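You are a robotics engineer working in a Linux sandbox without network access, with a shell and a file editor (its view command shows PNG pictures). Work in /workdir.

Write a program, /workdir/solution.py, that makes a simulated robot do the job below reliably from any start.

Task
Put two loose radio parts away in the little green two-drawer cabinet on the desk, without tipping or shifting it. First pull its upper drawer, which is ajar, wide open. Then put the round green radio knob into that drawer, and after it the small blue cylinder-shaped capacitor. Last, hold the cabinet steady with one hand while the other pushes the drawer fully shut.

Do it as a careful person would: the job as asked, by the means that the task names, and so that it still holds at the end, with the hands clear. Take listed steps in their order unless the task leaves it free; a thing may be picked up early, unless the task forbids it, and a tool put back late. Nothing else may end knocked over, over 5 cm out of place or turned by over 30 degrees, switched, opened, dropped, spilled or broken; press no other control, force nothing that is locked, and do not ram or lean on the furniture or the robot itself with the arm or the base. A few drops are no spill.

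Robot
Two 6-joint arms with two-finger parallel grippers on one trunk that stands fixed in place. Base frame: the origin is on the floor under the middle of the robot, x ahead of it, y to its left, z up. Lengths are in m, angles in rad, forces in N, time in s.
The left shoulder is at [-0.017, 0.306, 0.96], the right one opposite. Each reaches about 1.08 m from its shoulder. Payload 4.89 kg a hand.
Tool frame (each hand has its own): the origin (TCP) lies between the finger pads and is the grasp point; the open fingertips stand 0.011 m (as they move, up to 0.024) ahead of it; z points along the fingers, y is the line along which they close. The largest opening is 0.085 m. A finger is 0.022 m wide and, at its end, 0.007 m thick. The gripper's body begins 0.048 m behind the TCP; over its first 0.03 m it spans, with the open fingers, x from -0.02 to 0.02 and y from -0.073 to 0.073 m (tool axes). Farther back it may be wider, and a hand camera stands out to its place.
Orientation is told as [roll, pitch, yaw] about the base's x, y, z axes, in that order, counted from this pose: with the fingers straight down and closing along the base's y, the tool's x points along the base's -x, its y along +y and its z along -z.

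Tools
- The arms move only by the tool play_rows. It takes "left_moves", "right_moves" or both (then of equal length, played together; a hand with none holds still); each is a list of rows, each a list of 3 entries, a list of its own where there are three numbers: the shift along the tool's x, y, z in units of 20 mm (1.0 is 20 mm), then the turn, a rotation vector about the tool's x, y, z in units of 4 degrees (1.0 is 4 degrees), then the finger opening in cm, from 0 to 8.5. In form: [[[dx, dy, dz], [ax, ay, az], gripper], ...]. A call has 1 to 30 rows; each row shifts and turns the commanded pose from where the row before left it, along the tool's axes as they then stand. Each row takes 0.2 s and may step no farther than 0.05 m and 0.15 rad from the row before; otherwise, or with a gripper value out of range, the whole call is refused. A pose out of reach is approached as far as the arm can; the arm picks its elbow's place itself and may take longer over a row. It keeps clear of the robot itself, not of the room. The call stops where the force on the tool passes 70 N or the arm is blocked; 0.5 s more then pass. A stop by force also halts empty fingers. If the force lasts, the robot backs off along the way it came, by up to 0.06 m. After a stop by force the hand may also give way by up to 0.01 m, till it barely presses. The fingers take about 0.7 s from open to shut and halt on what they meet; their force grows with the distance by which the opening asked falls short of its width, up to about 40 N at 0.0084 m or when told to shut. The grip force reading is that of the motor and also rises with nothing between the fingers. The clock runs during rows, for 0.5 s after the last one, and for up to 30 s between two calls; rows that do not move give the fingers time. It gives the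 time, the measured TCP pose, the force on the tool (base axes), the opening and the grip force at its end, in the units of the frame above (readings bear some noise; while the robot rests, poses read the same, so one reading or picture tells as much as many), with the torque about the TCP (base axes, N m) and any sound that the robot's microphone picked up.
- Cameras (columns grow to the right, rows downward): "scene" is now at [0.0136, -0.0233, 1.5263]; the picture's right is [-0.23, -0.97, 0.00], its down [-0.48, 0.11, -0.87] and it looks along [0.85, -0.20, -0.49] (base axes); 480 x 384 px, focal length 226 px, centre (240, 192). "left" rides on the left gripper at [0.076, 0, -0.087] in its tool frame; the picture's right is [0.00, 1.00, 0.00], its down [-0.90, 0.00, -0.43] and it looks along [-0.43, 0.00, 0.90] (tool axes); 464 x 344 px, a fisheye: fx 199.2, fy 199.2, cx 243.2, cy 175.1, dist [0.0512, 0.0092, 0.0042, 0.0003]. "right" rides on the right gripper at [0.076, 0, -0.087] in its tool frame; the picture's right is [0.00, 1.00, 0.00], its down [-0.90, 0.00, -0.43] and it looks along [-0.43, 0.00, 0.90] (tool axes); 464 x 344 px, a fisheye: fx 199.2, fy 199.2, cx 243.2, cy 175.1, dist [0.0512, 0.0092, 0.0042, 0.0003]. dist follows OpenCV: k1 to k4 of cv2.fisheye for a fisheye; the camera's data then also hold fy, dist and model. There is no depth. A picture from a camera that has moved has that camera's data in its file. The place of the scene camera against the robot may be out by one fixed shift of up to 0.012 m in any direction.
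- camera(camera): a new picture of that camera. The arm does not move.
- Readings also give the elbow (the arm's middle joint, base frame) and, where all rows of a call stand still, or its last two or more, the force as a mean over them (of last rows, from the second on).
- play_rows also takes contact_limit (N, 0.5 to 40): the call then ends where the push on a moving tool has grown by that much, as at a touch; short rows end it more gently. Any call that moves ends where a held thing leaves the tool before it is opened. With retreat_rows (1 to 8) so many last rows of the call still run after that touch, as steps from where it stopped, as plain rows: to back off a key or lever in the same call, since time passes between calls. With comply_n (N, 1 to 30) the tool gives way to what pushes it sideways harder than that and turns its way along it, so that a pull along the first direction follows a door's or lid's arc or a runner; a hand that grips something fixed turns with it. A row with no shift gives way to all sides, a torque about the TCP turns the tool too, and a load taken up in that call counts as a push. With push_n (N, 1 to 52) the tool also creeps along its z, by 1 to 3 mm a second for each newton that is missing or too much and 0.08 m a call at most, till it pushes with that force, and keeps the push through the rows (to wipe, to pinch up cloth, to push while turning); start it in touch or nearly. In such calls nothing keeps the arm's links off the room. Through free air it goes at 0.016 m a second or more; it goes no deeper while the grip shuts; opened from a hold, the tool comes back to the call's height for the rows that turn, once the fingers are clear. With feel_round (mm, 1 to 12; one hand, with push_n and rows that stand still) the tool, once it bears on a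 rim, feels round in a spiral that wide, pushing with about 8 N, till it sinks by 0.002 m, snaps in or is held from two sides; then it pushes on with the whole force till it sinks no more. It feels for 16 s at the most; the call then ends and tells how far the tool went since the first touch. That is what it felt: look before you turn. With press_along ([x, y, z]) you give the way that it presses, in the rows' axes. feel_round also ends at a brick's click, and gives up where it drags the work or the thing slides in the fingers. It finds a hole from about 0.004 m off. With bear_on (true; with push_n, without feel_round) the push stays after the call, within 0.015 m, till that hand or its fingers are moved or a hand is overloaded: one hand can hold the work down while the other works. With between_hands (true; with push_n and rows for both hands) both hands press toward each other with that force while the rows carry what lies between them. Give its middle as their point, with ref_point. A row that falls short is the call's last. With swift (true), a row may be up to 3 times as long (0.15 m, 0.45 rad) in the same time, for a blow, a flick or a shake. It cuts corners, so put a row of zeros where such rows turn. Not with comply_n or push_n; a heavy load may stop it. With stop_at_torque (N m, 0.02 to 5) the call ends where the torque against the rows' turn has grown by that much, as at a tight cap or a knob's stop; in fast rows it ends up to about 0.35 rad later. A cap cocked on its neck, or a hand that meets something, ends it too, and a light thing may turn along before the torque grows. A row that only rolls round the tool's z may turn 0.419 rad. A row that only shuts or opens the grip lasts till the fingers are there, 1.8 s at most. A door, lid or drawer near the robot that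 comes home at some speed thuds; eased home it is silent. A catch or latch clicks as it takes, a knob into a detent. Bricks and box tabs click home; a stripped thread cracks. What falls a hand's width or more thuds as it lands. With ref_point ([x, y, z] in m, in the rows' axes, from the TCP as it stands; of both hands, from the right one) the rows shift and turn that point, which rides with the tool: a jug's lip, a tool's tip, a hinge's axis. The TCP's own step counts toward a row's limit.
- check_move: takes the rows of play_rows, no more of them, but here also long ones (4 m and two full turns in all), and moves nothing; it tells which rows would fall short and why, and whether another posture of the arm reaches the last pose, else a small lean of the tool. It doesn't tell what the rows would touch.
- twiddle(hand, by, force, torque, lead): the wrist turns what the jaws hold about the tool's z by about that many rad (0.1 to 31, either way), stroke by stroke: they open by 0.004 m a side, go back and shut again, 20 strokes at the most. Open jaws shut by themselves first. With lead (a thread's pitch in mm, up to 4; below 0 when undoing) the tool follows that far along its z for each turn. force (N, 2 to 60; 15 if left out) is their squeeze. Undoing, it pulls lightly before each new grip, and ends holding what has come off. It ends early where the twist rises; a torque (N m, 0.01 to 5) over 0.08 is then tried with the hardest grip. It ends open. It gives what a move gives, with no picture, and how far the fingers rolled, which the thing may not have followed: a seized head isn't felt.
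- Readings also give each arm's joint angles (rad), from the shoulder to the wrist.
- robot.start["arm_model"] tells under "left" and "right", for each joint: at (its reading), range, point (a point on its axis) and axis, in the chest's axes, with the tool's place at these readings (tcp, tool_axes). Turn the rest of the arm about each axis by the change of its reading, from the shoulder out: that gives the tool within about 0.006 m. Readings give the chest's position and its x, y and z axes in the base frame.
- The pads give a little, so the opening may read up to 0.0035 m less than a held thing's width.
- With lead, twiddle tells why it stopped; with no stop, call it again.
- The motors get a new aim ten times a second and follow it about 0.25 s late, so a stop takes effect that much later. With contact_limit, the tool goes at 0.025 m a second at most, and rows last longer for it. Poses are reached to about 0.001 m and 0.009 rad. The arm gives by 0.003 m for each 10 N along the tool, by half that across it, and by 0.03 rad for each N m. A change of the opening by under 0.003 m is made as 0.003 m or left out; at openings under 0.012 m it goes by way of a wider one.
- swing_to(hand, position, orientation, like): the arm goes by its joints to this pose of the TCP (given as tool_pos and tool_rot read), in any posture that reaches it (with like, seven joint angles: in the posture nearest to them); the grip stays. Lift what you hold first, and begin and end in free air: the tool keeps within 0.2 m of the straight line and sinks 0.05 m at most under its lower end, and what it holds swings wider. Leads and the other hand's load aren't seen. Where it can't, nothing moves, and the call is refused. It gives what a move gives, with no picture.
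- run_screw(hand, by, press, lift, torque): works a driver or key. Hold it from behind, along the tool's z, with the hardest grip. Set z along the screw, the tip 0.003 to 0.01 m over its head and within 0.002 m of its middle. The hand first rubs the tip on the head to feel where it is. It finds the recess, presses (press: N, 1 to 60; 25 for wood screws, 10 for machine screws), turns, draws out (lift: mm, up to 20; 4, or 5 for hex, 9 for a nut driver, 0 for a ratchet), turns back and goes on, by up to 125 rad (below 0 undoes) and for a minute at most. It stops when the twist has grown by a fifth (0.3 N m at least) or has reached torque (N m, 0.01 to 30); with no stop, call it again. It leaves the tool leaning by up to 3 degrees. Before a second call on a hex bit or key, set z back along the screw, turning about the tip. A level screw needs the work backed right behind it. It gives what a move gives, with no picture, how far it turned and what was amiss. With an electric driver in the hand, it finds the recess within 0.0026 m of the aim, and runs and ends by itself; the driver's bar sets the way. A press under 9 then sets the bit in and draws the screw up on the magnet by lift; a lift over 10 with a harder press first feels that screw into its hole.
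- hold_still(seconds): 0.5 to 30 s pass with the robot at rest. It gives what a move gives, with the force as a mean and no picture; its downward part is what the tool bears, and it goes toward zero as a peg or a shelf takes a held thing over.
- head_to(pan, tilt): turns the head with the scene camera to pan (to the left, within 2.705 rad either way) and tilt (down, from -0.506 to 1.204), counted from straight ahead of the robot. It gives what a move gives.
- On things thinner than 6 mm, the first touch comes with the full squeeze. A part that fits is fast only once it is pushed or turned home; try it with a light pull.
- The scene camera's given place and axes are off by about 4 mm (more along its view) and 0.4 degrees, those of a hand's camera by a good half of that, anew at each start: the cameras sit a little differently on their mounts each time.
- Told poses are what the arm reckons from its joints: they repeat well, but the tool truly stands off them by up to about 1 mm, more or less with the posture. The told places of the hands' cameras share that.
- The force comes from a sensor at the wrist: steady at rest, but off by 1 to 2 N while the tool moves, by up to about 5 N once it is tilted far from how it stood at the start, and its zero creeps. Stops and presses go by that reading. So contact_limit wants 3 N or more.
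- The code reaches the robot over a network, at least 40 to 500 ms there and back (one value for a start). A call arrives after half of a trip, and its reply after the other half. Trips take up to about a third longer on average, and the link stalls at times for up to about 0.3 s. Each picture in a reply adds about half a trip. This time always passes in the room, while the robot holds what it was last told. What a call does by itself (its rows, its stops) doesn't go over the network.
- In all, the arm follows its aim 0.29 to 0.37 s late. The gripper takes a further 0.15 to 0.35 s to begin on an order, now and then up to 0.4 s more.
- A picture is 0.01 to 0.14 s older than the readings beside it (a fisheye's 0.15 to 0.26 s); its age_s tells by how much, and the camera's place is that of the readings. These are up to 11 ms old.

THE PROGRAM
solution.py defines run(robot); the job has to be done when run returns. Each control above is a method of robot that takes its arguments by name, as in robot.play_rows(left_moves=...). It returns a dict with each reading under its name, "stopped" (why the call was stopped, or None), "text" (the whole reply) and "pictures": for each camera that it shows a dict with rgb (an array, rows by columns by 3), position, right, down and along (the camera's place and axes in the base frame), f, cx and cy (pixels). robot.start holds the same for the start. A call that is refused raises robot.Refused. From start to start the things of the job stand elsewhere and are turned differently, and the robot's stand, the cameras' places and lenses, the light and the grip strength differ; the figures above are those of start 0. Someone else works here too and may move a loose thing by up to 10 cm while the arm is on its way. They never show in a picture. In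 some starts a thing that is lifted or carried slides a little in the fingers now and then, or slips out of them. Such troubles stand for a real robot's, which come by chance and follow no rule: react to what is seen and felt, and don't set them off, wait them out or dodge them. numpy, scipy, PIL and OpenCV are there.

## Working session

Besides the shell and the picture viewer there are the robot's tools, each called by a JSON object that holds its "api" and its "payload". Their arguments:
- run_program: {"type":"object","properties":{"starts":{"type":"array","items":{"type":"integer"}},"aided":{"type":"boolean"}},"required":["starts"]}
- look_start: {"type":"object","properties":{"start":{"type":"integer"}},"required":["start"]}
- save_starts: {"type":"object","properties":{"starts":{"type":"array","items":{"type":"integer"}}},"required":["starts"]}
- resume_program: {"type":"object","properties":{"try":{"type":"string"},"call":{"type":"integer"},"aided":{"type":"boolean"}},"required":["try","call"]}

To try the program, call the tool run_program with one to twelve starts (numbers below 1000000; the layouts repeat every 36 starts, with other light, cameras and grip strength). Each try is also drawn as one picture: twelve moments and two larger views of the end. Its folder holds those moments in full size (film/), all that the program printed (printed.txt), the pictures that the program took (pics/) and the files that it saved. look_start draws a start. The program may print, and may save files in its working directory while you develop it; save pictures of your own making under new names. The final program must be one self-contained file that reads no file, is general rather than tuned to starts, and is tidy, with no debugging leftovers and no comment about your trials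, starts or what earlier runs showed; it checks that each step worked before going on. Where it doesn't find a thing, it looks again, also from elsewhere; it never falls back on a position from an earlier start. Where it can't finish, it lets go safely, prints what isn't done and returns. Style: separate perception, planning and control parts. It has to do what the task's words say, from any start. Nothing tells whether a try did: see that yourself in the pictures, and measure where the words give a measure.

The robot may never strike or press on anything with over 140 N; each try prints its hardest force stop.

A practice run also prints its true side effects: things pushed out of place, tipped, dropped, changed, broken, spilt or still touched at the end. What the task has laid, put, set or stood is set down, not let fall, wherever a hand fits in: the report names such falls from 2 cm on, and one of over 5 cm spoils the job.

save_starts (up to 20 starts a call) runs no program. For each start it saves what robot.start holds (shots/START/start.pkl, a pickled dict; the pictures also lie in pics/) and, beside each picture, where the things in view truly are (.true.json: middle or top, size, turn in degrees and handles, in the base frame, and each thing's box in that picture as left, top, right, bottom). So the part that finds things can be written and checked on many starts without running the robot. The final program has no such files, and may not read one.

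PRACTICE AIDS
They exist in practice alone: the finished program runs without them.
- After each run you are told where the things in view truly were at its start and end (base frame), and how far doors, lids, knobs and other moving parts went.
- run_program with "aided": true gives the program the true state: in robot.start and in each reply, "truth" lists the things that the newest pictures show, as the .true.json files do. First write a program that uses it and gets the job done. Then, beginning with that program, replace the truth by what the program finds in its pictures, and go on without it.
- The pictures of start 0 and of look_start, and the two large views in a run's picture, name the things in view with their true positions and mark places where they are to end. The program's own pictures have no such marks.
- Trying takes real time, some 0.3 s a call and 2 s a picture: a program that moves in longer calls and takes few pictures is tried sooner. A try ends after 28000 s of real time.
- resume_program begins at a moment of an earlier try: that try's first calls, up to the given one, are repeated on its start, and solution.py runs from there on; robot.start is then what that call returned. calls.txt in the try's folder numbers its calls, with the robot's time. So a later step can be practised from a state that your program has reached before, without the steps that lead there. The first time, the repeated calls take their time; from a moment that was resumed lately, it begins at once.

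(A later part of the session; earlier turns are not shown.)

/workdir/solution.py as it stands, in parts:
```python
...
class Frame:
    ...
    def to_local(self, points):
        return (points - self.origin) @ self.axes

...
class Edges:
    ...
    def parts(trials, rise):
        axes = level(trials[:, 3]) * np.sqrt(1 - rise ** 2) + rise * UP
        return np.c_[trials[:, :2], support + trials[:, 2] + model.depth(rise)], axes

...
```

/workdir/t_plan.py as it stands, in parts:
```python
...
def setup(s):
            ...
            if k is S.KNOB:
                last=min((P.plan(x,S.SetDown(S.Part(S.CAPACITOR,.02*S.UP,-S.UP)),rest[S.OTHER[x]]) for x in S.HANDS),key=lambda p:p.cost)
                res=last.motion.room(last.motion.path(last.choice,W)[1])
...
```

{"api": "run_program", "payload": {"starts": [133814,107562,574213,632358,113810,2995,296844,528476,344707,839261,378111,180471]}}

```text
start 133814: the program ran to its end; ended at 337 s after 97 calls; force stops 0; side effects: none; picture: runs/031_start133814/film.png
truly, at the start (base frame, m): upper card file drawer middle [0.814, -0.359, 0.869], slid to 0.025 (shut 0.0, open 0.116); radio knob middle [0.949, -0.108, 0.743], turned 91.0 degrees; capacitor middle [0.73, -0.15, 0.755], turned -90.0 degrees; card file middle [0.858, -0.341, 0.835], turned -68.0 degrees
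truly, at the end (base frame, m): upper card file drawer middle [0.837, -0.35, 0.869], slid to -0.0 (shut 0.0, open 0.116); card file middle [0.858, -0.341, 0.835], turned -68.0 degrees
truly, parts that move: upper card file drawer slides from 0 (shut) to 116 (open) mm: 25 at the start, -0 to 112.2 on the way, -0 at the end; lower card file drawer slides from 0 (shut) to 116 (open) mm: 0 at the start, 0 to 0 on the way, 0 at the end; desk light switch turns from 0 (shut) to 44 (open) degrees: 44 at the start, 44 to 44 on the way, 44 at the end; weather board reset key slides from 0 (shut) to 3 (open) mm: -0 at the start, -0 to -0 on the way, -0 at the end; adding machine total key slides from 0 (shut) to 3 (open) mm: -0 at the start, -0 to -0 on the way, -0 at the end; adding machine minus key slides from 0 (shut) to 3 (open) mm: -0 at the start, -0 to -0 on the way, -0 at the end; adding machine three key slides from 0 (shut) to 3 (open) mm: -0 at the start, -0 to -0 on the way, -0 at the end; adding machine plus key slides from 0 (shut) to 3 (open) mm: -0 at the start, -0 to -0 on the way, -0 at the end
Done: both parts are in the drawer, and it is shut.

start 107562: the program ran to its end; ended at 403 s after 101 calls; force stops 0; side effects: none; picture: runs/031_start107562/film.png
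truly, at the start (base frame, m): upper card file drawer middle [0.758, -0.429, 0.869], slid to 0.025 (shut 0.0, open 0.116); radio knob middle [0.908, -0.267, 0.743], turned 137.0 degrees; inside of the upper card file drawer top [0.765, -0.418, 0.846], turned -32.0 degrees; capacitor middle [0.73, -0.15, 0.755], turned -90.0 degrees; card file middle [0.783, -0.389, 0.835], turned -32.0 degrees
truly, at the end (base frame, m): upper card file drawer middle [0.771, -0.408, 0.869], slid to 0.0 (shut 0.0, open 0.116); radio knob middle [0.767, -0.439, 0.855], turned 35.0 degrees; capacitor middle [0.773, -0.396, 0.861], turned 114.0 degrees; card file middle [0.783, -0.389, 0.835], turned -32.0 degrees
truly, parts that move: upper card file drawer slides from 0 (shut) to 116 (open) mm: 25 at the start, -0 to 110.2 on the way, 0 at the end; lower card file drawer slides from 0 (shut) to 116 (open) mm: 0 at the start, 0 to 0 on the way, 0 at the end; weather board reset key slides from 0 (shut) to 3 (open) mm: -0 at the start, -0 to -0 on the way, -0 at the end; desk light switch turns from 0 (shut) to 44 (open) degrees: 44 at the start, 44 to 44 on the way, 44 at the end; adding machine total key slides from 0 (shut) to 3 (open) mm: -0 at the start, -0 to -0 on the way, -0 at the end; adding machine minus key slides from 0 (shut) to 3 (open) mm: -0 at the start, -0 to -0 on the way, -0 at the end; adding machine plus key slides from 0 (shut) to 3 (open) mm: -0 at the start, -0 to -0 on the way, -0 at the end; adding machine three key slides from 0 (shut) to 3 (open) mm: -0 at the start, -0 to -0 on the way, -0 at the end
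Done: both parts are in the drawer, and it is shut.

start 574213: the program ran to its end; ended at 400 s after 99 calls; force stops 0; side effects: none; picture: runs/031_start574213/film.png
truly, at the start (base frame, m): upper card file drawer middle [0.767, -0.308, 0.869], slid to 0.025 (shut 0.0, open 0.116); inside of the upper card file drawer top [0.777, -0.315, 0.846], turned -124.0 degrees; capacitor middle [0.73, -0.15, 0.755], turned -90.0 degrees; card file middle [0.806, -0.334, 0.835], turned -124.0 degrees
truly, at the end (base frame, m): upper card file drawer middle [0.787, -0.322, 0.869], slid to 0.0 (shut 0.0, open 0.116); inside of the upper card file drawer top [0.798, -0.329, 0.846], turned -124.0 degrees; card file middle [0.806, -0.334, 0.835], turned -124.0 degrees
truly, parts that move: upper card file drawer slides from 0 (shut) to 116 (open) mm: 25 at the start, -0 to 110.1 on the way, 0 at the end; lower card file drawer slides from 0 (shut) to 116 (open) mm: 0 at the start, 0 to 0 on the way, 0 at the end; desk light switch turns from 0 (shut) to 44 (open) degrees: 44 at the start, 44 to 44 on the way, 44 at the end; adding machine total key slides from 0 (shut) to 3 (open) mm: -0 at the start, -0 to -0 on the way, -0 at the end; adding machine minus key slides from 0 (shut) to 3 (open) mm: -0 at the start, -0 to -0 on the way, -0 at the end; adding machine plus key slides from 0 (shut) to 3 (open) mm: -0 at the start, -0 to -0 on the way, -0 at the end; adding machine three key slides from 0 (shut) to 3 (open) mm: -0 at the start, -0 to -0 on the way, -0 at the end; adding machine clear key slides from 0 (shut) to 3 (open) mm: -0 at the start, -0 to -0 on the way, -0 at the end
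Done: both parts are in the drawer, and it is shut.

start 632358: the program ran to its end; ended at 381 s after 98 calls; force stops 0; side effects: none; picture: runs/031_start632358/film.png
truly, at the start (base frame, m): upper card file drawer middle [0.917, -0.397, 0.869], slid to 0.025 (shut 0.0, open 0.116); capacitor middle [0.73, -0.2, 0.755], turned -90.0 degrees; card file middle [0.902, -0.442, 0.835], turned 161.0 degrees
truly, at the end (base frame, m): upper card file drawer middle [0.909, -0.42, 0.869], slid to 0.0 (shut 0.0, open 0.116); inside of the upper card file drawer top [0.905, -0.433, 0.846], turned 161.0 degrees; card file middle [0.902, -0.442, 0.835], turned 161.0 degrees
truly, parts that move: upper card file drawer slides from 0 (shut) to 116 (open) mm: 25 at the start, -0 to 109.6 on the way, 0 at the end; desk light switch turns from 0 (shut) to 44 (open) degrees: 44 at the start, 44 to 44 on the way, 44 at the end; weather board reset key slides from 0 (shut) to 3 (open) mm: -0 at the start, -0 to -0 on the way, -0 at the end; lower card file drawer slides from 0 (shut) to 116 (open) mm: 0 at the start, 0 to 0 on the way, 0 at the end; adding machine total key slides from 0 (shut) to 3 (open) mm: -0 at the start, -0 to -0 on the way, -0 at the end; adding machine minus key slides from 0 (shut) to 3 (open) mm: -0 at the start, -0 to -0 on the way, -0 at the end; adding machine plus key slides from 0 (shut) to 3 (open) mm: -0 at the start, -0 to -0 on the way, -0 at the end; adding machine three key slides from 0 (shut) to 3 (open) mm: -0 at the start, -0 to -0 on the way, -0 at the end
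Trying again: the capacitor is no longer where it was.
Done: both parts are in the drawer, and it is shut.

start 113810: the program ran to its end; ended at 403 s after 50 calls; force stops 0; side effects: none; picture: runs/031_start113810/film.png
truly, at the start (base frame, m): upper card file drawer middle [0.734, -0.4, 0.869], slid to 0.025 (shut 0.0, open 0.116); inside of the upper card file drawer top [0.746, -0.395, 0.846], turned -65.0 degrees; capacitor middle [0.73, -0.15, 0.755], turned -90.0 degrees; card file middle [0.777, -0.38, 0.835], turned -65.0 degrees
truly, at the end (base frame, m): upper card file drawer middle [0.656, -0.436, 0.869], slid to 0.111 (shut 0.0, open 0.116); radio knob middle [1.132, -0.211, 0.743], turned 65.0 degrees; inside of the upper card file drawer top [0.668, -0.431, 0.846], turned -65.0 degrees; capacitor middle [0.73, -0.15, 0.755], turned -90.0 degrees; card file middle [0.777, -0.38, 0.835], turned -65.0 degrees
truly, parts that move: upper card file drawer slides from 0 (shut) to 116 (open) mm: 25 at the start, 25 to 111 on the way, 111 at the end; lower card file drawer slides from 0 (shut) to 116 (open) mm: 0 at the start, 0 to 0 on the way, 0 at the end; weather board reset key slides from 0 (shut) to 3 (open) mm: -0 at the start, -0 to -0 on the way, -0 at the end; desk light switch turns from 0 (shut) to 44 (open) degrees: 44 at the start, 44 to 44 on the way, 44 at the end
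Trying again: the knob cannot be taken with the drawer open.
Trying again: the knob cannot be taken with the drawer open.
Trying again: the knob cannot be taken with the drawer open.
Trying again: the knob cannot be taken with the drawer open.
Trying again: the knob cannot be taken with the drawer open.
Trying again: the knob cannot be taken with the drawer open.
Trying again: the knob cannot be taken with the drawer open.
Trying again: the knob cannot be taken with the drawer open.
Not done: put the knob in, put the capacitor in, shut the drawer.

start 2995: the program ran to its end; ended at 389 s after 115 calls; force stops 0; side effects: none; picture: runs/031_start2995/film.png
truly, at the start (base frame, m): upper card file drawer middle [0.761, 0.287, 0.869], slid to 0.025 (shut 0.0, open 0.116); radio knob middle [0.829, 0.541, 0.743], turned 68.0 degrees; capacitor middle [0.622, 0.41, 0.755], turned -45.0 degrees; card file middle [0.801, 0.314, 0.835], turned -57.0 degrees; booklet middle [0.749, 0.73, 1.17], turned 42.0 degrees; booklet middle [0.751, 0.732, 1.178], turned 41.0 degrees; booklet middle [0.751, 0.727, 1.137], turned 46.0 degrees; booklet middle [0.75, 0.731, 1.152], turned 45.0 degrees; water bill middle [0.753, 0.732, 1.182], its own corners [[0.775, 0.606, 1.182], [0.879, 0.71, 1.182], [0.731, 0.859, 1.182], [0.626, 0.754, 1.182]], 100% lying open; booklet middle [0.755, 0.728, 1.143], turned 45.0 degrees; booklet middle [0.751, 0.738, 1.161], turned 43.0 degrees; booklet middle [0.756, 0.733, 1.13], turned 41.0 degrees; booklet middle [0.757, 0.73, 1.12], turned 41.0 degrees; booklet middle [0.614, 0.864, 1.144], turned -40.0 degrees; booklet middle [0.611, 0.868, 1.137], turned -42.0 degrees; booklet middle [0.612, 0.865, 1.121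], turned -40.0 degrees
truly, at the end (base frame, m): upper card file drawer middle [0.782, 0.301, 0.869], slid to 0.0 (shut 0.0, open 0.116); card file middle [0.801, 0.314, 0.835], turned -57.0 degrees; booklet middle [0.749, 0.73, 1.17], turned 42.0 degrees; booklet middle [0.751, 0.727, 1.137], turned 46.0 degrees; booklet middle [0.751, 0.732, 1.178], turned 41.0 degrees; booklet middle [0.75, 0.731, 1.152], turned 45.0 degrees; water bill middle [0.753, 0.732, 1.182], its own corners [[0.775, 0.606, 1.182], [0.879, 0.71, 1.182], [0.731, 0.859, 1.182], [0.626, 0.754, 1.182]], 100% lying open; booklet middle [0.755, 0.728, 1.143], turned 45.0 degrees; booklet middle [0.751, 0.738, 1.161], turned 43.0 degrees; booklet middle [0.756, 0.733, 1.13], turned 41.0 degrees; booklet middle [0.757, 0.73, 1.12], turned 41.0 degrees; booklet middle [0.614, 0.864, 1.144], turned -40.0 degrees; booklet middle [0.611, 0.868, 1.137], turned -42.0 degrees; booklet middle [0.612, 0.865, 1.121], turned -40.0 degrees; booklet middle [0.618, 0.87, 1.13], turned -52.0 degrees; storage tin middle [0.678, 0.728, 1.484], turned -77.0 degrees
truly, parts that move: upper card file drawer slides from 0 (shut) to 116 (open) mm: 25 at the start, -0 to 110.5 on the way, 0 at the end; lower card file drawer slides from 0 (shut) to 116 (open) mm: 0 at the start, 0 to 0 on the way, 0 at the end; weather board reset key slides from 0 (shut) to 3 (open) mm: -0 at the start, -0 to -0 on the way, -0 at the end; desk light switch turns from 0 (shut) to 44 (open) degrees: 44 at the start, 44 to 44 on the way, 44 at the end; adding machine total key slides from 0 (shut) to 3 (open) mm: -0 at the start, -0 to -0 on the way, -0 at the end; adding machine minus key slides from 0 (shut) to 3 (open) mm: -0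 at the start, -0 to -0 on the way, -0 at the end; adding machine plus key slides from 0 (shut) to 3 (open) mm: -0 at the start, -0 to -0 on the way, -0 at the end; adding machine three key slides from 0 (shut) to 3 (open) mm: -0 at the start, -0 to -0 on the way, -0 at the end
Trying again: the knob is not in the fingers.
Done: both parts are in the drawer, and it is shut.

start 296844: the program ran to its end; ended at 318 s after 100 calls; force stops 0; side effects: none; picture: runs/031_start296844/film.png
truly, at the start (base frame, m): upper card file drawer middle [0.754, -0.402, 0.869], slid to 0.025 (shut 0.0, open 0.116); radio knob middle [0.941, -0.101, 0.743], turned 95.0 degrees; capacitor middle [0.73, -0.15, 0.755], turned -90.0 degrees; card file middle [0.715, -0.375, 0.835], turned 55.0 degrees
truly, at the end (base frame, m): upper card file drawer middle [0.733, -0.388, 0.869], slid to 0.0 (shut 0.0, open 0.116); capacitor middle [0.744, -0.379, 0.861], turned -139.0 degrees; card file middle [0.715, -0.375, 0.835], turned 55.0 degrees
truly, parts that move: upper card file drawer slides from 0 (shut) to 116 (open) mm: 25 at the start, -0 to 110.7 on the way, 0 at the end; desk light switch turns from 0 (shut) to 44 (open) degrees: 44 at the start, 44 to 44 on the way, 44 at the end; lower card file drawer slides from 0 (shut) to 116 (open) mm: 0 at the start, 0 to 0 on the way, 0 at the end; weather board reset key slides from 0 (shut) to 3 (open) mm: -0 at the start, -0 to -0 on the way, -0 at the end; adding machine total key slides from 0 (shut) to 3 (open) mm: -0 at the start, -0 to -0 on the way, -0 at the end; adding machine minus key slides from 0 (shut) to 3 (open) mm: -0 at the start, -0 to -0 on the way, -0 at the end; adding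 machine three key slides from 0 (shut) to 3 (open) mm: -0 at the start, -0 to -0 on the way, -0 at the end; adding machine plus key slides from 0 (shut) to 3 (open) mm: -0 at the start, -0 to -0 on the way, -0 at the end
Done: both parts are in the drawer, and it is shut.

start 528476: the program ran to its end; ended at 399 s after 115 calls; force stops 0; side effects: none; picture: runs/031_start528476/film.png
truly, at the start (base frame, m): upper card file drawer middle [0.761, -0.42, 0.869], slid to 0.025 (shut 0.0, open 0.116); radio knob middle [0.915, -0.047, 0.743], turned 77.0 degrees; inside of the upper card file drawer top [0.773, -0.421, 0.846], turned -93.0 degrees; capacitor middle [0.73, -0.15, 0.755], turned -90.0 degrees; card file middle [0.808, -0.423, 0.835], turned -93.0 degrees; letter middle [0.69, -0.616, 0.735], its own corners [[0.591, -0.698, 0.735], [0.734, -0.736, 0.735], [0.788, -0.533, 0.736], [0.645, -0.495, 0.735]], 100% lying open
truly, at the end (base frame, m): upper card file drawer middle [0.786, -0.422, 0.869], slid to 0.0 (shut 0.0, open 0.116); inside of the upper card file drawer top [0.798, -0.423, 0.846], turned -93.0 degrees; card file middle [0.808, -0.423, 0.835], turned -93.0 degrees; letter middle [0.69, -0.616, 0.735], its own corners [[0.591, -0.698, 0.735], [0.734, -0.736, 0.735], [0.788, -0.533, 0.736], [0.645, -0.495, 0.735]], 100% lying open
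truly, parts that move: upper card file drawer slides from 0 (shut) to 116 (open) mm: 25 at the start, -0 to 111.8 on the way, 0 at the end; lower card file drawer slides from 0 (shut) to 116 (open) mm: 0 at the start, 0 to 0 on the way, 0 at the end; desk light switch turns from 0 (shut) to 44 (open) degrees: 44 at the start, 44 to 44 on the way, 44 at the end; weather board reset key slides from 0 (shut) to 3 (open) mm: -0 at the start, -0 to -0 on the way, -0 at the end; adding machine total key slides from 0 (shut) to 3 (open) mm: -0 at the start, -0 to -0 on the way, -0 at the end; adding machine three key slides from 0 (shut) to 3 (open) mm: -0 at the start, -0 to -0 on the way, -0 at the end; adding machine minus key slides from 0 (shut) to 3 (open) mm: -0 at the start, -0 to -0 on the way, -0 at the end; adding machine plus key slides from 0 (shut) to 3 (open) mm: -0 at the start, -0 to -0 on the way, -0 at the end
Done: both parts are in the drawer, and it is shut.

start 344707: the program ran to its end; ended at 337 s after 111 calls; force stops 0; side effects: none; picture: runs/031_start344707/film.png
truly, at the start (base frame, m): upper card file drawer middle [0.762, 0.287, 0.869], slid to 0.025 (shut 0.0, open 0.116); radio knob middle [0.829, 0.541, 0.743], turned 68.0 degrees; capacitor middle [0.622, 0.41, 0.755], turned -45.0 degrees; card file middle [0.801, 0.313, 0.835], turned -57.0 degrees; booklet middle [0.749, 0.729, 1.17], turned 42.0 degrees; booklet middle [0.751, 0.726, 1.137], turned 46.0 degrees; booklet middle [0.751, 0.732, 1.178], turned 41.0 degrees; booklet middle [0.75, 0.73, 1.152], turned 45.0 degrees; water bill middle [0.753, 0.732, 1.182], its own corners [[0.775, 0.605, 1.182], [0.88, 0.71, 1.182], [0.731, 0.858,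 1.182], [0.627, 0.754, 1.182]], 100% lying open; booklet middle [0.756, 0.728, 1.143], turned 45.0 degrees; booklet middle [0.751, 0.738, 1.161], turned 43.0 degrees; booklet middle [0.756, 0.733, 1.13], turned 41.0 degrees; booklet middle [0.757, 0.73, 1.12], turned 41.0 degrees
truly, at the end (base frame, m): upper card file drawer middle [0.783, 0.301, 0.869], slid to 0.0 (shut 0.0, open 0.116); card file middle [0.802, 0.314, 0.835], turned -57.0 degrees; booklet middle [0.749, 0.729, 1.17], turned 42.0 degrees; booklet middle [0.751, 0.726, 1.137], turned 46.0 degrees; booklet middle [0.751, 0.732, 1.178], turned 41.0 degrees; booklet middle [0.75, 0.73, 1.152], turned 45.0 degrees; water bill middle [0.753, 0.732, 1.182], its own corners [[0.775, 0.605, 1.182], [0.88, 0.71, 1.182], [0.731, 0.858, 1.182], [0.627, 0.754, 1.182]], 100% lying open; booklet middle [0.756, 0.728, 1.143], turned 45.0 degrees; booklet middle [0.751, 0.738, 1.161], turned 43.0 degrees; booklet middle [0.756, 0.733, 1.13], turned 41.0 degrees; booklet middle [0.757, 0.73, 1.12], turned 41.0 degrees
truly, parts that move: upper card file drawer slides from 0 (shut) to 116 (open) mm: 25 at the start, -0 to 113.4 on the way, 0 at the end; lower card file drawer slides from 0 (shut) to 116 (open) mm: 0 at the start, 0 to 0 on the way, 0 at the end; weather board reset key slides from 0 (shut) to 3 (open) mm: -0 at the start, -0 to -0 on the way, -0 at the end; desk light switch turns from 0 (shut) to 44 (open) degrees: 44 at the start, 44 to 44 on the way, 44 at the end; adding machine total key slides from 0 (shut) to 3 (open) mm: -0 at the start, -0 to -0 on the way, -0 at the end; adding machine minus key slides from 0 (shut) to 3 (open) mm: -0 at the start, -0 to -0 on the way, -0 at the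 end; adding machine plus key slides from 0 (shut) to 3 (open) mm: -0 at the start, -0 to -0 on the way, -0 at the end; adding machine three key slides from 0 (shut) to 3 (open) mm: -0 at the start, -0 to -0 on the way, -0 at the end
Done: both parts are in the drawer, and it is shut.

start 839261: the program ran to its end; ended at 444 s after 119 calls; force stops 0; side effects: none; picture: runs/031_start839261/film.png
truly, at the start (base frame, m): upper card file drawer middle [0.851, -0.344, 0.869], slid to 0.025 (shut 0.0, open 0.116); capacitor middle [0.73, -0.2, 0.755], turned -90.0 degrees; card file middle [0.831, -0.387, 0.835], turned 155.0 degrees
truly, at the end (base frame, m): upper card file drawer middle [0.841, -0.367, 0.869], slid to 0.0 (shut 0.0, open 0.116); radio knob middle [0.872, -0.354, 0.855], turned 113.0 degrees; inside of the upper card file drawer top [0.835, -0.379, 0.846], turned 155.0 degrees; capacitor middle [0.836, -0.326, 0.861], turned -151.0 degrees; card file middle [0.831, -0.387, 0.835], turned 155.0 degrees
truly, parts that move: upper card file drawer slides from 0 (shut) to 116 (open) mm: 25 at the start, -0 to 109.4 on the way, 0 at the end; desk light switch turns from 0 (shut) to 44 (open) degrees: 44 at the start, 44 to 44 on the way, 44 at the end; lower card file drawer slides from 0 (shut) to 116 (open) mm: 0 at the start, 0 to 0 on the way, 0 at the end; adding machine total key slides from 0 (shut) to 3 (open) mm: -0 at the start, -0 to -0 on the way, -0 at the end; adding machine minus key slides from 0 (shut) to 3 (open) mm: -0 at the start, -0 to -0 on the way, -0 at the end; adding machine three key slides from 0 (shut) to 3 (open) mm: -0 at the start, -0 to -0 on the way, -0 at the end; adding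 machine clear key slides from 0 (shut) to 3 (open) mm: -0 at the start, -0 to -0 on the way, -0 at the end; adding machine six key slides from 0 (shut) to 3 (open) mm: -0 at the start, -0 to -0 on the way, -0 at the end
Done: both parts are in the drawer, and it is shut.

start 378111: the program ran to its end; ended at 330 s after 97 calls; force stops 0; side effects: none; picture: runs/031_start378111/film.png
truly, at the start (base frame, m): upper card file drawer middle [0.716, -0.39, 0.869], slid to 0.025 (shut 0.0, open 0.116); capacitor middle [0.73, -0.15, 0.755], turned -90.0 degrees; card file middle [0.731, -0.345, 0.835], turned -18.0 degrees
truly, at the end (base frame, m): upper card file drawer middle [0.724, -0.366, 0.869], slid to 0.0 (shut 0.0, open 0.116); capacitor middle [0.736, -0.371, 0.861], turned -135.0 degrees; card file middle [0.731, -0.345, 0.835], turned -18.0 degrees
truly, parts that move: upper card file drawer slides from 0 (shut) to 116 (open) mm: 25 at the start, -0 to 110.5 on the way, 0 at the end; lower card file drawer slides from 0 (shut) to 116 (open) mm: 0 at the start, 0 to 0 on the way, 0 at the end; desk light switch turns from 0 (shut) to 44 (open) degrees: 44 at the start, 44 to 44 on the way, 44 at the end; weather board reset key slides from 0 (shut) to 3 (open) mm: -0 at the start, -0 to -0 on the way, -0 at the end; adding machine total key slides from 0 (shut) to 3 (open) mm: -0 at the start, -0 to -0 on the way, -0 at the end; adding machine three key slides from 0 (shut) to 3 (open) mm: -0 at the start, -0 to -0 on the way, -0 at the end; adding machine minus key slides from 0 (shut) to 3 (open) mm: -0 at the start, -0 to -0 on the way, -0 at the end; adding machine two key slides from 0 (shut) to 3 (open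) mm: -0 at the start, -0 to -0 on the way, -0 at the end
Done: both parts are in the drawer, and it is shut.

start 180471: the program ran to its end; ended at 444 s after 136 calls; force stops 0; side effects: none; picture: runs/031_start180471/film.png
truly, at the start (base frame, m): upper card file drawer middle [0.716, -0.39, 0.869], slid to 0.025 (shut 0.0, open 0.116); inside of the upper card file drawer top [0.72, -0.378, 0.846], turned -18.0 degrees; capacitor middle [0.73, -0.15, 0.755], turned -90.0 degrees; card file middle [0.731, -0.345, 0.835], turned -18.0 degrees
truly, at the end (base frame, m): upper card file drawer middle [0.724, -0.366, 0.869], slid to 0.0 (shut 0.0, open 0.116); capacitor middle [0.729, -0.387, 0.861], turned 143.0 degrees; card file middle [0.731, -0.345, 0.835], turned -18.0 degrees
truly, parts that move: upper card file drawer slides from 0 (shut) to 116 (open) mm: 25 at the start, -0 to 110.3 on the way, 0 at the end; lower card file drawer slides from 0 (shut) to 116 (open) mm: 0 at the start, 0 to 0 on the way, 0 at the end; desk light switch turns from 0 (shut) to 44 (open) degrees: 44 at the start, 44 to 44 on the way, 44 at the end; weather board reset key slides from 0 (shut) to 3 (open) mm: -0 at the start, -0 to -0 on the way, -0 at the end; adding machine total key slides from 0 (shut) to 3 (open) mm: -0 at the start, -0 to -0 on the way, -0 at the end; adding machine minus key slides from 0 (shut) to 3 (open) mm: -0 at the start, -0 to -0 on the way, -0 at the end; adding machine three key slides from 0 (shut) to 3 (open) mm: -0 at the start, -0 to -0 on the way, -0 at the end; adding machine six key slides from 0 (shut) to 3 (open) mm: -0 at the start, -0 to -0 on the way, -0 at the end
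Trying again: the capacitor is not in the fingers.
Done: both parts are in the drawer, and it is shut.
```

```bash
cd /workdir; ls runs/031_start133814 runs/031_start133814/pics | head -60; tail -25 runs/031_start133814/calls.txt | cut -c1-200; cat runs/031_start133814/pics/$(ls runs/031_start133814/pics | grep json | tail -1) | head -30
```

```text
runs/031_start133814:
calls.txt
film
film.png
pics
printed.txt
solution.py

runs/031_start133814/pics:
000_left.json
000_left.png
000_right.json
000_right.png
000_scene.json
000_scene.png
003_right.json
003_right.png
006_right.json
006_right.png
009_right.json
009_right.png
016_right.json
016_right.png
021_left.json
021_left.png
036_right.json
036_right.png
039_right.json
039_right.png
042_right.json
042_right.png
048_right.json
048_right.png
061_right.json
061_right.png
072_right.json
072_right.png
075_right.json
075_right.png
080_right.json
080_right.png
091_right.json
091_right.png
101_right.json
101_right.png
106_right.json
106_right.png
111_left.json
111_left.png
125_right.json
125_right.png
127_right.json
127_right.png
73 243.4 s play_rows
74 243.6 s camera
75 265.2 s play_rows
76 271.4 s play_rows
77 277.6 s play_rows
78 277.7 s camera
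79 280.2 s play_rows
80 283.4 s play_rows
81 286.2 s play_rows
82 286.3 s camera
83 291.2 s play_rows
84 298.0 s play_rows
85 299.4 s play_rows
86 304.9 s play_rows
87 306.1 s play_rows
88 308.1 s play_rows
89 309.1 s play_rows
90 310.7 s play_rows
91 317.4 s play_rows
92 324.2 s play_rows
93 326.1 s play_rows
94 326.2 s camera
95 332.1 s play_rows
96 332.2 s camera
97 336.7 s play_rows
{"position": [0.8229, -0.3479, 1.2113], "right": [0.8617, 0.4931, 0.1196], "down": [0.4569, -0.8567, 0.2394], "along": [0.2205, -0.1517, -0.9635], "f": 199.2, "cx": 243.2, "cy": 175.1, "fy": 199.2, "dist": [0.0512, 0.0092, 0.0042, 0.0003], "model": "fisheye", "age_s": 0.232}
```

```bash
cd /workdir; cat > t_sheet.py <<'EOF'
# for each run of a batch: the picture after the last set-down (5th from the end) and the last picture
import sys,glob,cv2,numpy as np
ims=[]
for r in sorted(sum((glob.glob(f'runs/{a}*') for a in sys.argv[1:]),[])):
    P=sorted(glob.glob(r+'/pics/*.png')); pair=[]
    for f,half in ((P[-5],62),(P[-1],110)):
        im=cv2.imread(f); c=(243,140)
        im=im[max(c[1]-half,0):c[1]+half,c[0]-half:c[0]+half]
        im=np.uint8(255*(cv2.resize(im,(220,220),interpolation=cv2.INTER_CUBIC)/255.)**0.6); pair.append(im)
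    ims.append(cv2.putText(np.hstack(pair),r[14:],(4,16),0,0.55,(0,255,255),2))
while len(ims)%3: ims.append(ims[0]*0)
cv2.imwrite('v/a.png',np.vstack([np.hstack(ims[i:i+3]) for i in range(0,len(ims),3)]))
EOF
python t_sheet.py 031
```

```text
(no output)
```

View /workdir/v/a.png

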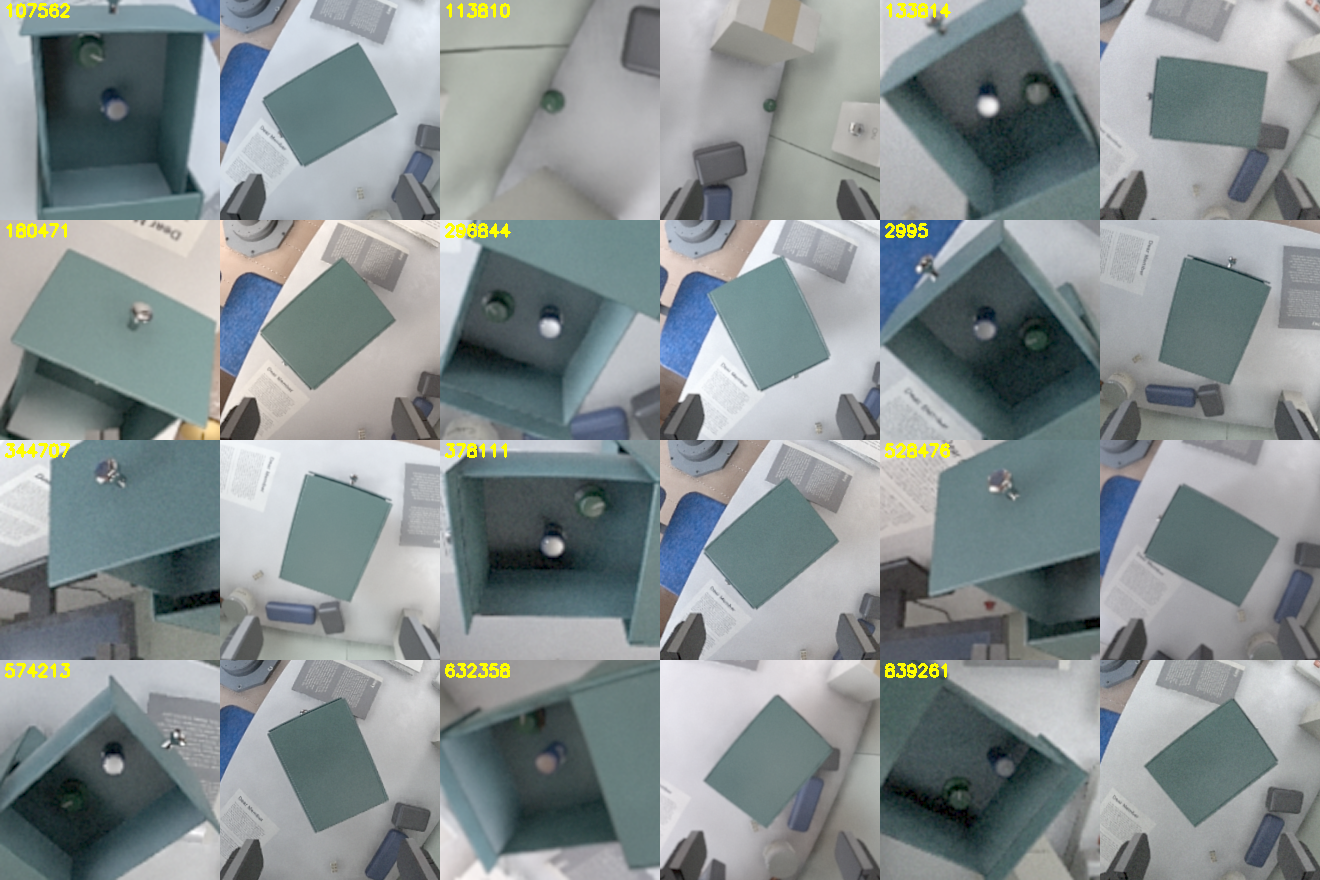

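```bash
cd /workdir; cat > t_last.py <<'EOF'
import sys,glob,cv2,numpy as np
rows=[]
for r in sys.argv[1:]:
    P=sorted(glob.glob(f'runs/{r}/pics/*.png'))[-11:-2]; ims=[]
    for f in P:
        im=cv2.imread(f)[20:270,118:368]; im=np.uint8(255*(cv2.resize(im,(176,176),interpolation=cv2.INTER_AREA)/255.)**0.6)
        ims.append(cv2.putText(im,f.split('/')[-1][:-4],(4,14),0,0.45,(0,255,255),1))
    rows.append(np.hstack(ims))
cv2.imwrite('v/a.png',np.vstack(rows))
EOF
python t_last.py 031_start180471 031_start344707 031_start528476
```

```text
(no output)
```

View /workdir/v/a.png

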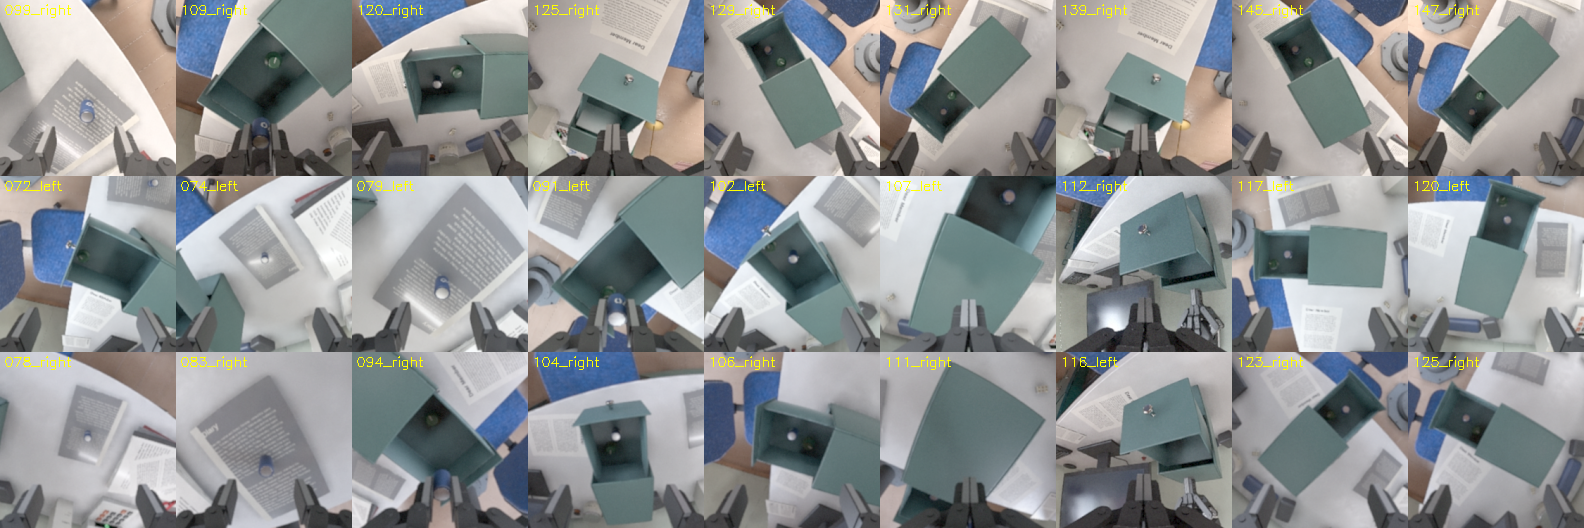

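```bash
cd /workdir; cp solution.py final_v1.py; cp -r src src_v1; export OMP_NUM_THREADS=1 OPENBLAS_NUM_THREADS=1; sed -i 's/S.SetDown(S.Part(S.CAPACITOR,.02\*S.UP,-S.UP))/S.SetDown(S.Part(S.CAPACITOR,.02*S.UP,-S.UP),.018)/' t_plan.py; cat t_plan.py | head -30; cat lay.py | head -30; python - <<'EOF'
import t_plan as T, numpy as np
S=T.S
for s in range(36):
    W,P,rest=T.setup(s); k=W.parts[S.KNOB].centre
    d=[np.linalg.norm(k-P.arms[h].base) for h in S.HANDS]
    if min(d)>1.0: print(s,k.round(3),W.desk.to_local(k).round(3),np.round(d,3),'cab',W.cabinet.state.round(3),'cap',W.parts[S.CAPACITOR].centre.round(3))
a=P.arms['right']; print(a.base,a.upper,a.fore,a.neck,a.offset,a.tool)
EOF
```

```text
from dev import *
import lay,time,sys,json,os
S=load(); rng=np.random.default_rng(0)
NOB=(np.full((1,3),9.),np.zeros(1))
def D(p,o=None): return '%s c%.1f m%.1f %2.0fd %s'%(p.hand[0],p.cost,p.margin,np.degrees(S.lean(p.motion.path(p.choice,W)[-1])),why(P,p,NOB))
def setup(s):
    global W,P,rest
    d=start(s); arms=mk_arms(S,d); T=lay.layout(s); f=lay.desk_true(s)
    W=S.World(S.Frame(*lay.to_base(f,[0,-.253,0])[:2],f[2]),true_cab(S,T))
    extra=json.load(open('knobs.json')) if os.path.exists('knobs.json') else {}
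    k=extra.get(str(s)) or T.get('radio knob',{}).get('centre')
    if k: W.parts[S.KNOB]=S.Part(S.KNOB,np.array(k),S.UP)
    W.parts[S.CAPACITOR]=S.Part(S.CAPACITOR,W.desk.to_base([.145,.103,.020]),S.UP)
    P=S.Planner(arms,W,rng); rest={h:arms[h].balls(np.delete(d[h+'_joint angles'],2),.085,True) for h in arms}
    return W,P,rest
if __name__=='__main__':
  for s in map(int,sys.argv[1:]):
    t=time.time(); setup(s); o=[]
    pr=P.plan_pair([S.Pull()],-.025); o.append('PULL '+(' | '.join(map(D,pr)) if pr else 'NONE'))
    W.cabinet=W.cabinet.slid(.112)
    for k in list(W.parts):
        part=W.parts[k]; opts=[]; bad=[]
        for h in S.HANDS:
            g=P.plan_any(h,[S.Grasp(part,o) for o in S.Grasp.OPENINGS],rest[S.OTHER[h]])
            if g.margin<.4: bad.append(D(g)); continue
            held=g.motion.held_part(g.motion.path(g.choice,W)[-1])
            res=None
            if k is S.KNOB:
                last=min((P.plan(x,S.SetDown(S.Part(S.CAPACITOR,.02*S.UP,-S.UP),.018),rest[S.OTHER[x]]) for x in S.HANDS),key=lambda p:p.cost)
                res=last.motion.room(last.motion.path(last.choice,W)[1])
import json,pickle,numpy as np
def layout(s):
    T={}
    for c in ['scene','right','left']:
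        for t in json.load(open(f'/workdir/shots/{s}/pics/000_{c}.true.json'))['things']:
            T[t['name']]=t
    return T
if __name__=='__main__':
  for s in range(36):
    T=layout(s); c=np.array(T['card file']['centre'][:2]); y=np.radians(T['card file']['yaw']-90); a=np.array([np.cos(y),np.sin(y)]); b=np.array([-a[1],a[0]])
    cs=[c+i*.08*a+j*.06*b for i in(-1,1) for j in(-1,1)]
    L=np.array([.06,.42]);R=np.array([.06,-.42])
    k=T.get('radio knob'); 
    print(s,'head %4d'%np.degrees(np.arctan2(a[1],a[0])),'L ctr %.3f near %.3f'%(np.linalg.norm(c-L),min(np.linalg.norm(p-L) for p in cs)),'R ctr %.3f handle_open R %.3f L %.3f'%(np.linalg.norm(c-R),np.linalg.norm(c+.213*a-R),np.linalg.norm(c+.213*a-L)), ('knob R %.3f L %.3f  cabframe %.3f %.3f'%(np.linalg.norm(k['centre'][:2]-R),np.linalg.norm(k['centre'][:2]-L),(k['centre'][:2]-c)@a,(k['centre'][:2]-c)@b)) if k else '')
def desk_true(s):
    T=layout(s%36)
    if s%36==0: c,y=[.78,-.15],-90
    elif s%36==6: c,y=[.763,.197],-45
    else: c,y=T['capacitor']['centre'][:2],T['capacitor']['yaw']
    th=np.radians(y+90); R=np.array([[np.cos(th),-np.sin(th)],[np.sin(th),np.cos(th)]])
    return np.r_[np.array(c)-R@[.145,-.15],th]
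def to_base(f,P):
    P=np.array(P,float); c,s=np.cos(f[2]),np.sin(f[2])
    return np.stack([f[0]+c*P[...,0]-s*P[...,1],f[1]+s*P[...,0]+c*P[...,1],P[...,2]],-1)
6 [1.041 0.201 0.743] [ 0.344 -0.091  0.008] [1.181 1.028] cab [ 0.952  0.039 -1.969  0.025] cap [0.763 0.197 0.755]
9 [ 1.014 -0.191  0.743] [0.429 0.062 0.008] [1.005 1.154] cab [ 0.905 -0.281  1.676  0.025] cap [ 0.73  -0.15   0.755]
11 [ 1.104 -0.233  0.743] [0.519 0.02  0.008] [1.083 1.25 ] cab [ 0.694 -0.355 -2.411  0.025] cap [ 0.73  -0.15   0.755]
12 [ 1.066 -0.173  0.743] [0.481 0.08  0.008] [1.058 1.188] cab [ 0.85  -0.424  3.019  0.025] cap [ 0.73  -0.15   0.755]
14 [ 1.132 -0.211  0.743] [0.547 0.042 0.008] [1.113 1.263] cab [ 0.777 -0.38  -2.704  0.025] cap [ 0.73  -0.15   0.755]
22 [ 1.08  -0.251  0.743] [0.495 0.002 0.008] [1.056 1.24 ] cab [ 0.79  -0.379 -2.831  0.025] cap [ 0.73  -0.15   0.755]
26 [ 1.049 -0.191  0.743] [0.414 0.062 0.008] [1.038 1.183] cab [ 0.719 -0.336  1.533  0.025] cap [ 0.78  -0.15   0.755]
27 [ 1.031 -0.211  0.743] [0.446 0.042 0.008] [1.017 1.178] cab [ 0.748 -0.403 -2.779  0.025] cap [ 0.73  -0.15   0.755]
31 [ 1.04  -0.214  0.743] [0.455 0.039 0.008] [1.025 1.187] cab [ 0.799 -0.371  0.046  0.025] cap [ 0.73  -0.15   0.755]
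[ 0.06 -0.42  0.96] 0.4249915899478865 0.39199312780311035 0.10000075752985374 0.13395864 0.24202684
```

```bash
cd /workdir; ls; cmp solution.py final_v1.py && echo same; wc -l solution.py; cat draw.txt
```

```text
build.py
built.py
dev.py
draw.txt
e1.py
e2.py
e3.py
e4.py
e5.py
e6.py
e7.py
ed.py
exp_base.py
exp_drag.py
exp_swing.py
f1.txt
f2.txt
final_v1.py
geo.py
keep
kin0.py
knobs.json
lay.py
lg.sh
lg2.sh
mont.py
pics
probe_tail2.py
probe_tail3.py
runs
shots
solution.py
src
src_bak_2105
src_bak_2230
src_v1
start0
t_bound.py
t_cabv.py
t_close.py
t_col.py
t_dbg.py
t_desk.py
t_drag.py
t_end.py
t_far.py
t_fit.py
t_fit2.py
t_free.py
t_g.py
t_g2.py
t_last.py
t_links.py
t_links2.py
t_links3.py
t_links4.py
t_map.py
t_mix.py
t_near.py
t_ov.py
t_over.py
t_pics.py
t_plan.py
t_route.py
t_route2.py
t_sheet.py
t_show.py
t_spot.py
t_start.py
t_study.py
t_tint.py
tab.py
v
same
2069 solution.py
133814 107562 574213 632358 113810 2995 296844 528476 344707 839261 378111 180471
522891 823324 810562 346017 940796 939007 911495 866114 490987 778403 904881 948296
897658 807552 451332 895143 789708 540321 858296 666752 72803 808464 461841 402185
434529 291774 877889 487608 491016 916201 37433 899148 601603 676327 89929 521632
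21766 885318 25905 814035 318206 74049 397999 911183 687595 565972 399650 248383
806831 329137 930056 475410 160672 960099 244019 904678 300417 287397 821512 784437
914822 783726 375843 49781 252027 685180 960727 908117 67649 258478 318036 949127
253376 964495 768355 45697 892377 764627 112868 475706 729954 605609 56235 994348
390705 587073 495422 141145 149036 376225 17218 716073 781681 339294 224499 837999
630136 66094 733662 17307 488731 75807 63073 432995 88304 348120 858114 992356
```

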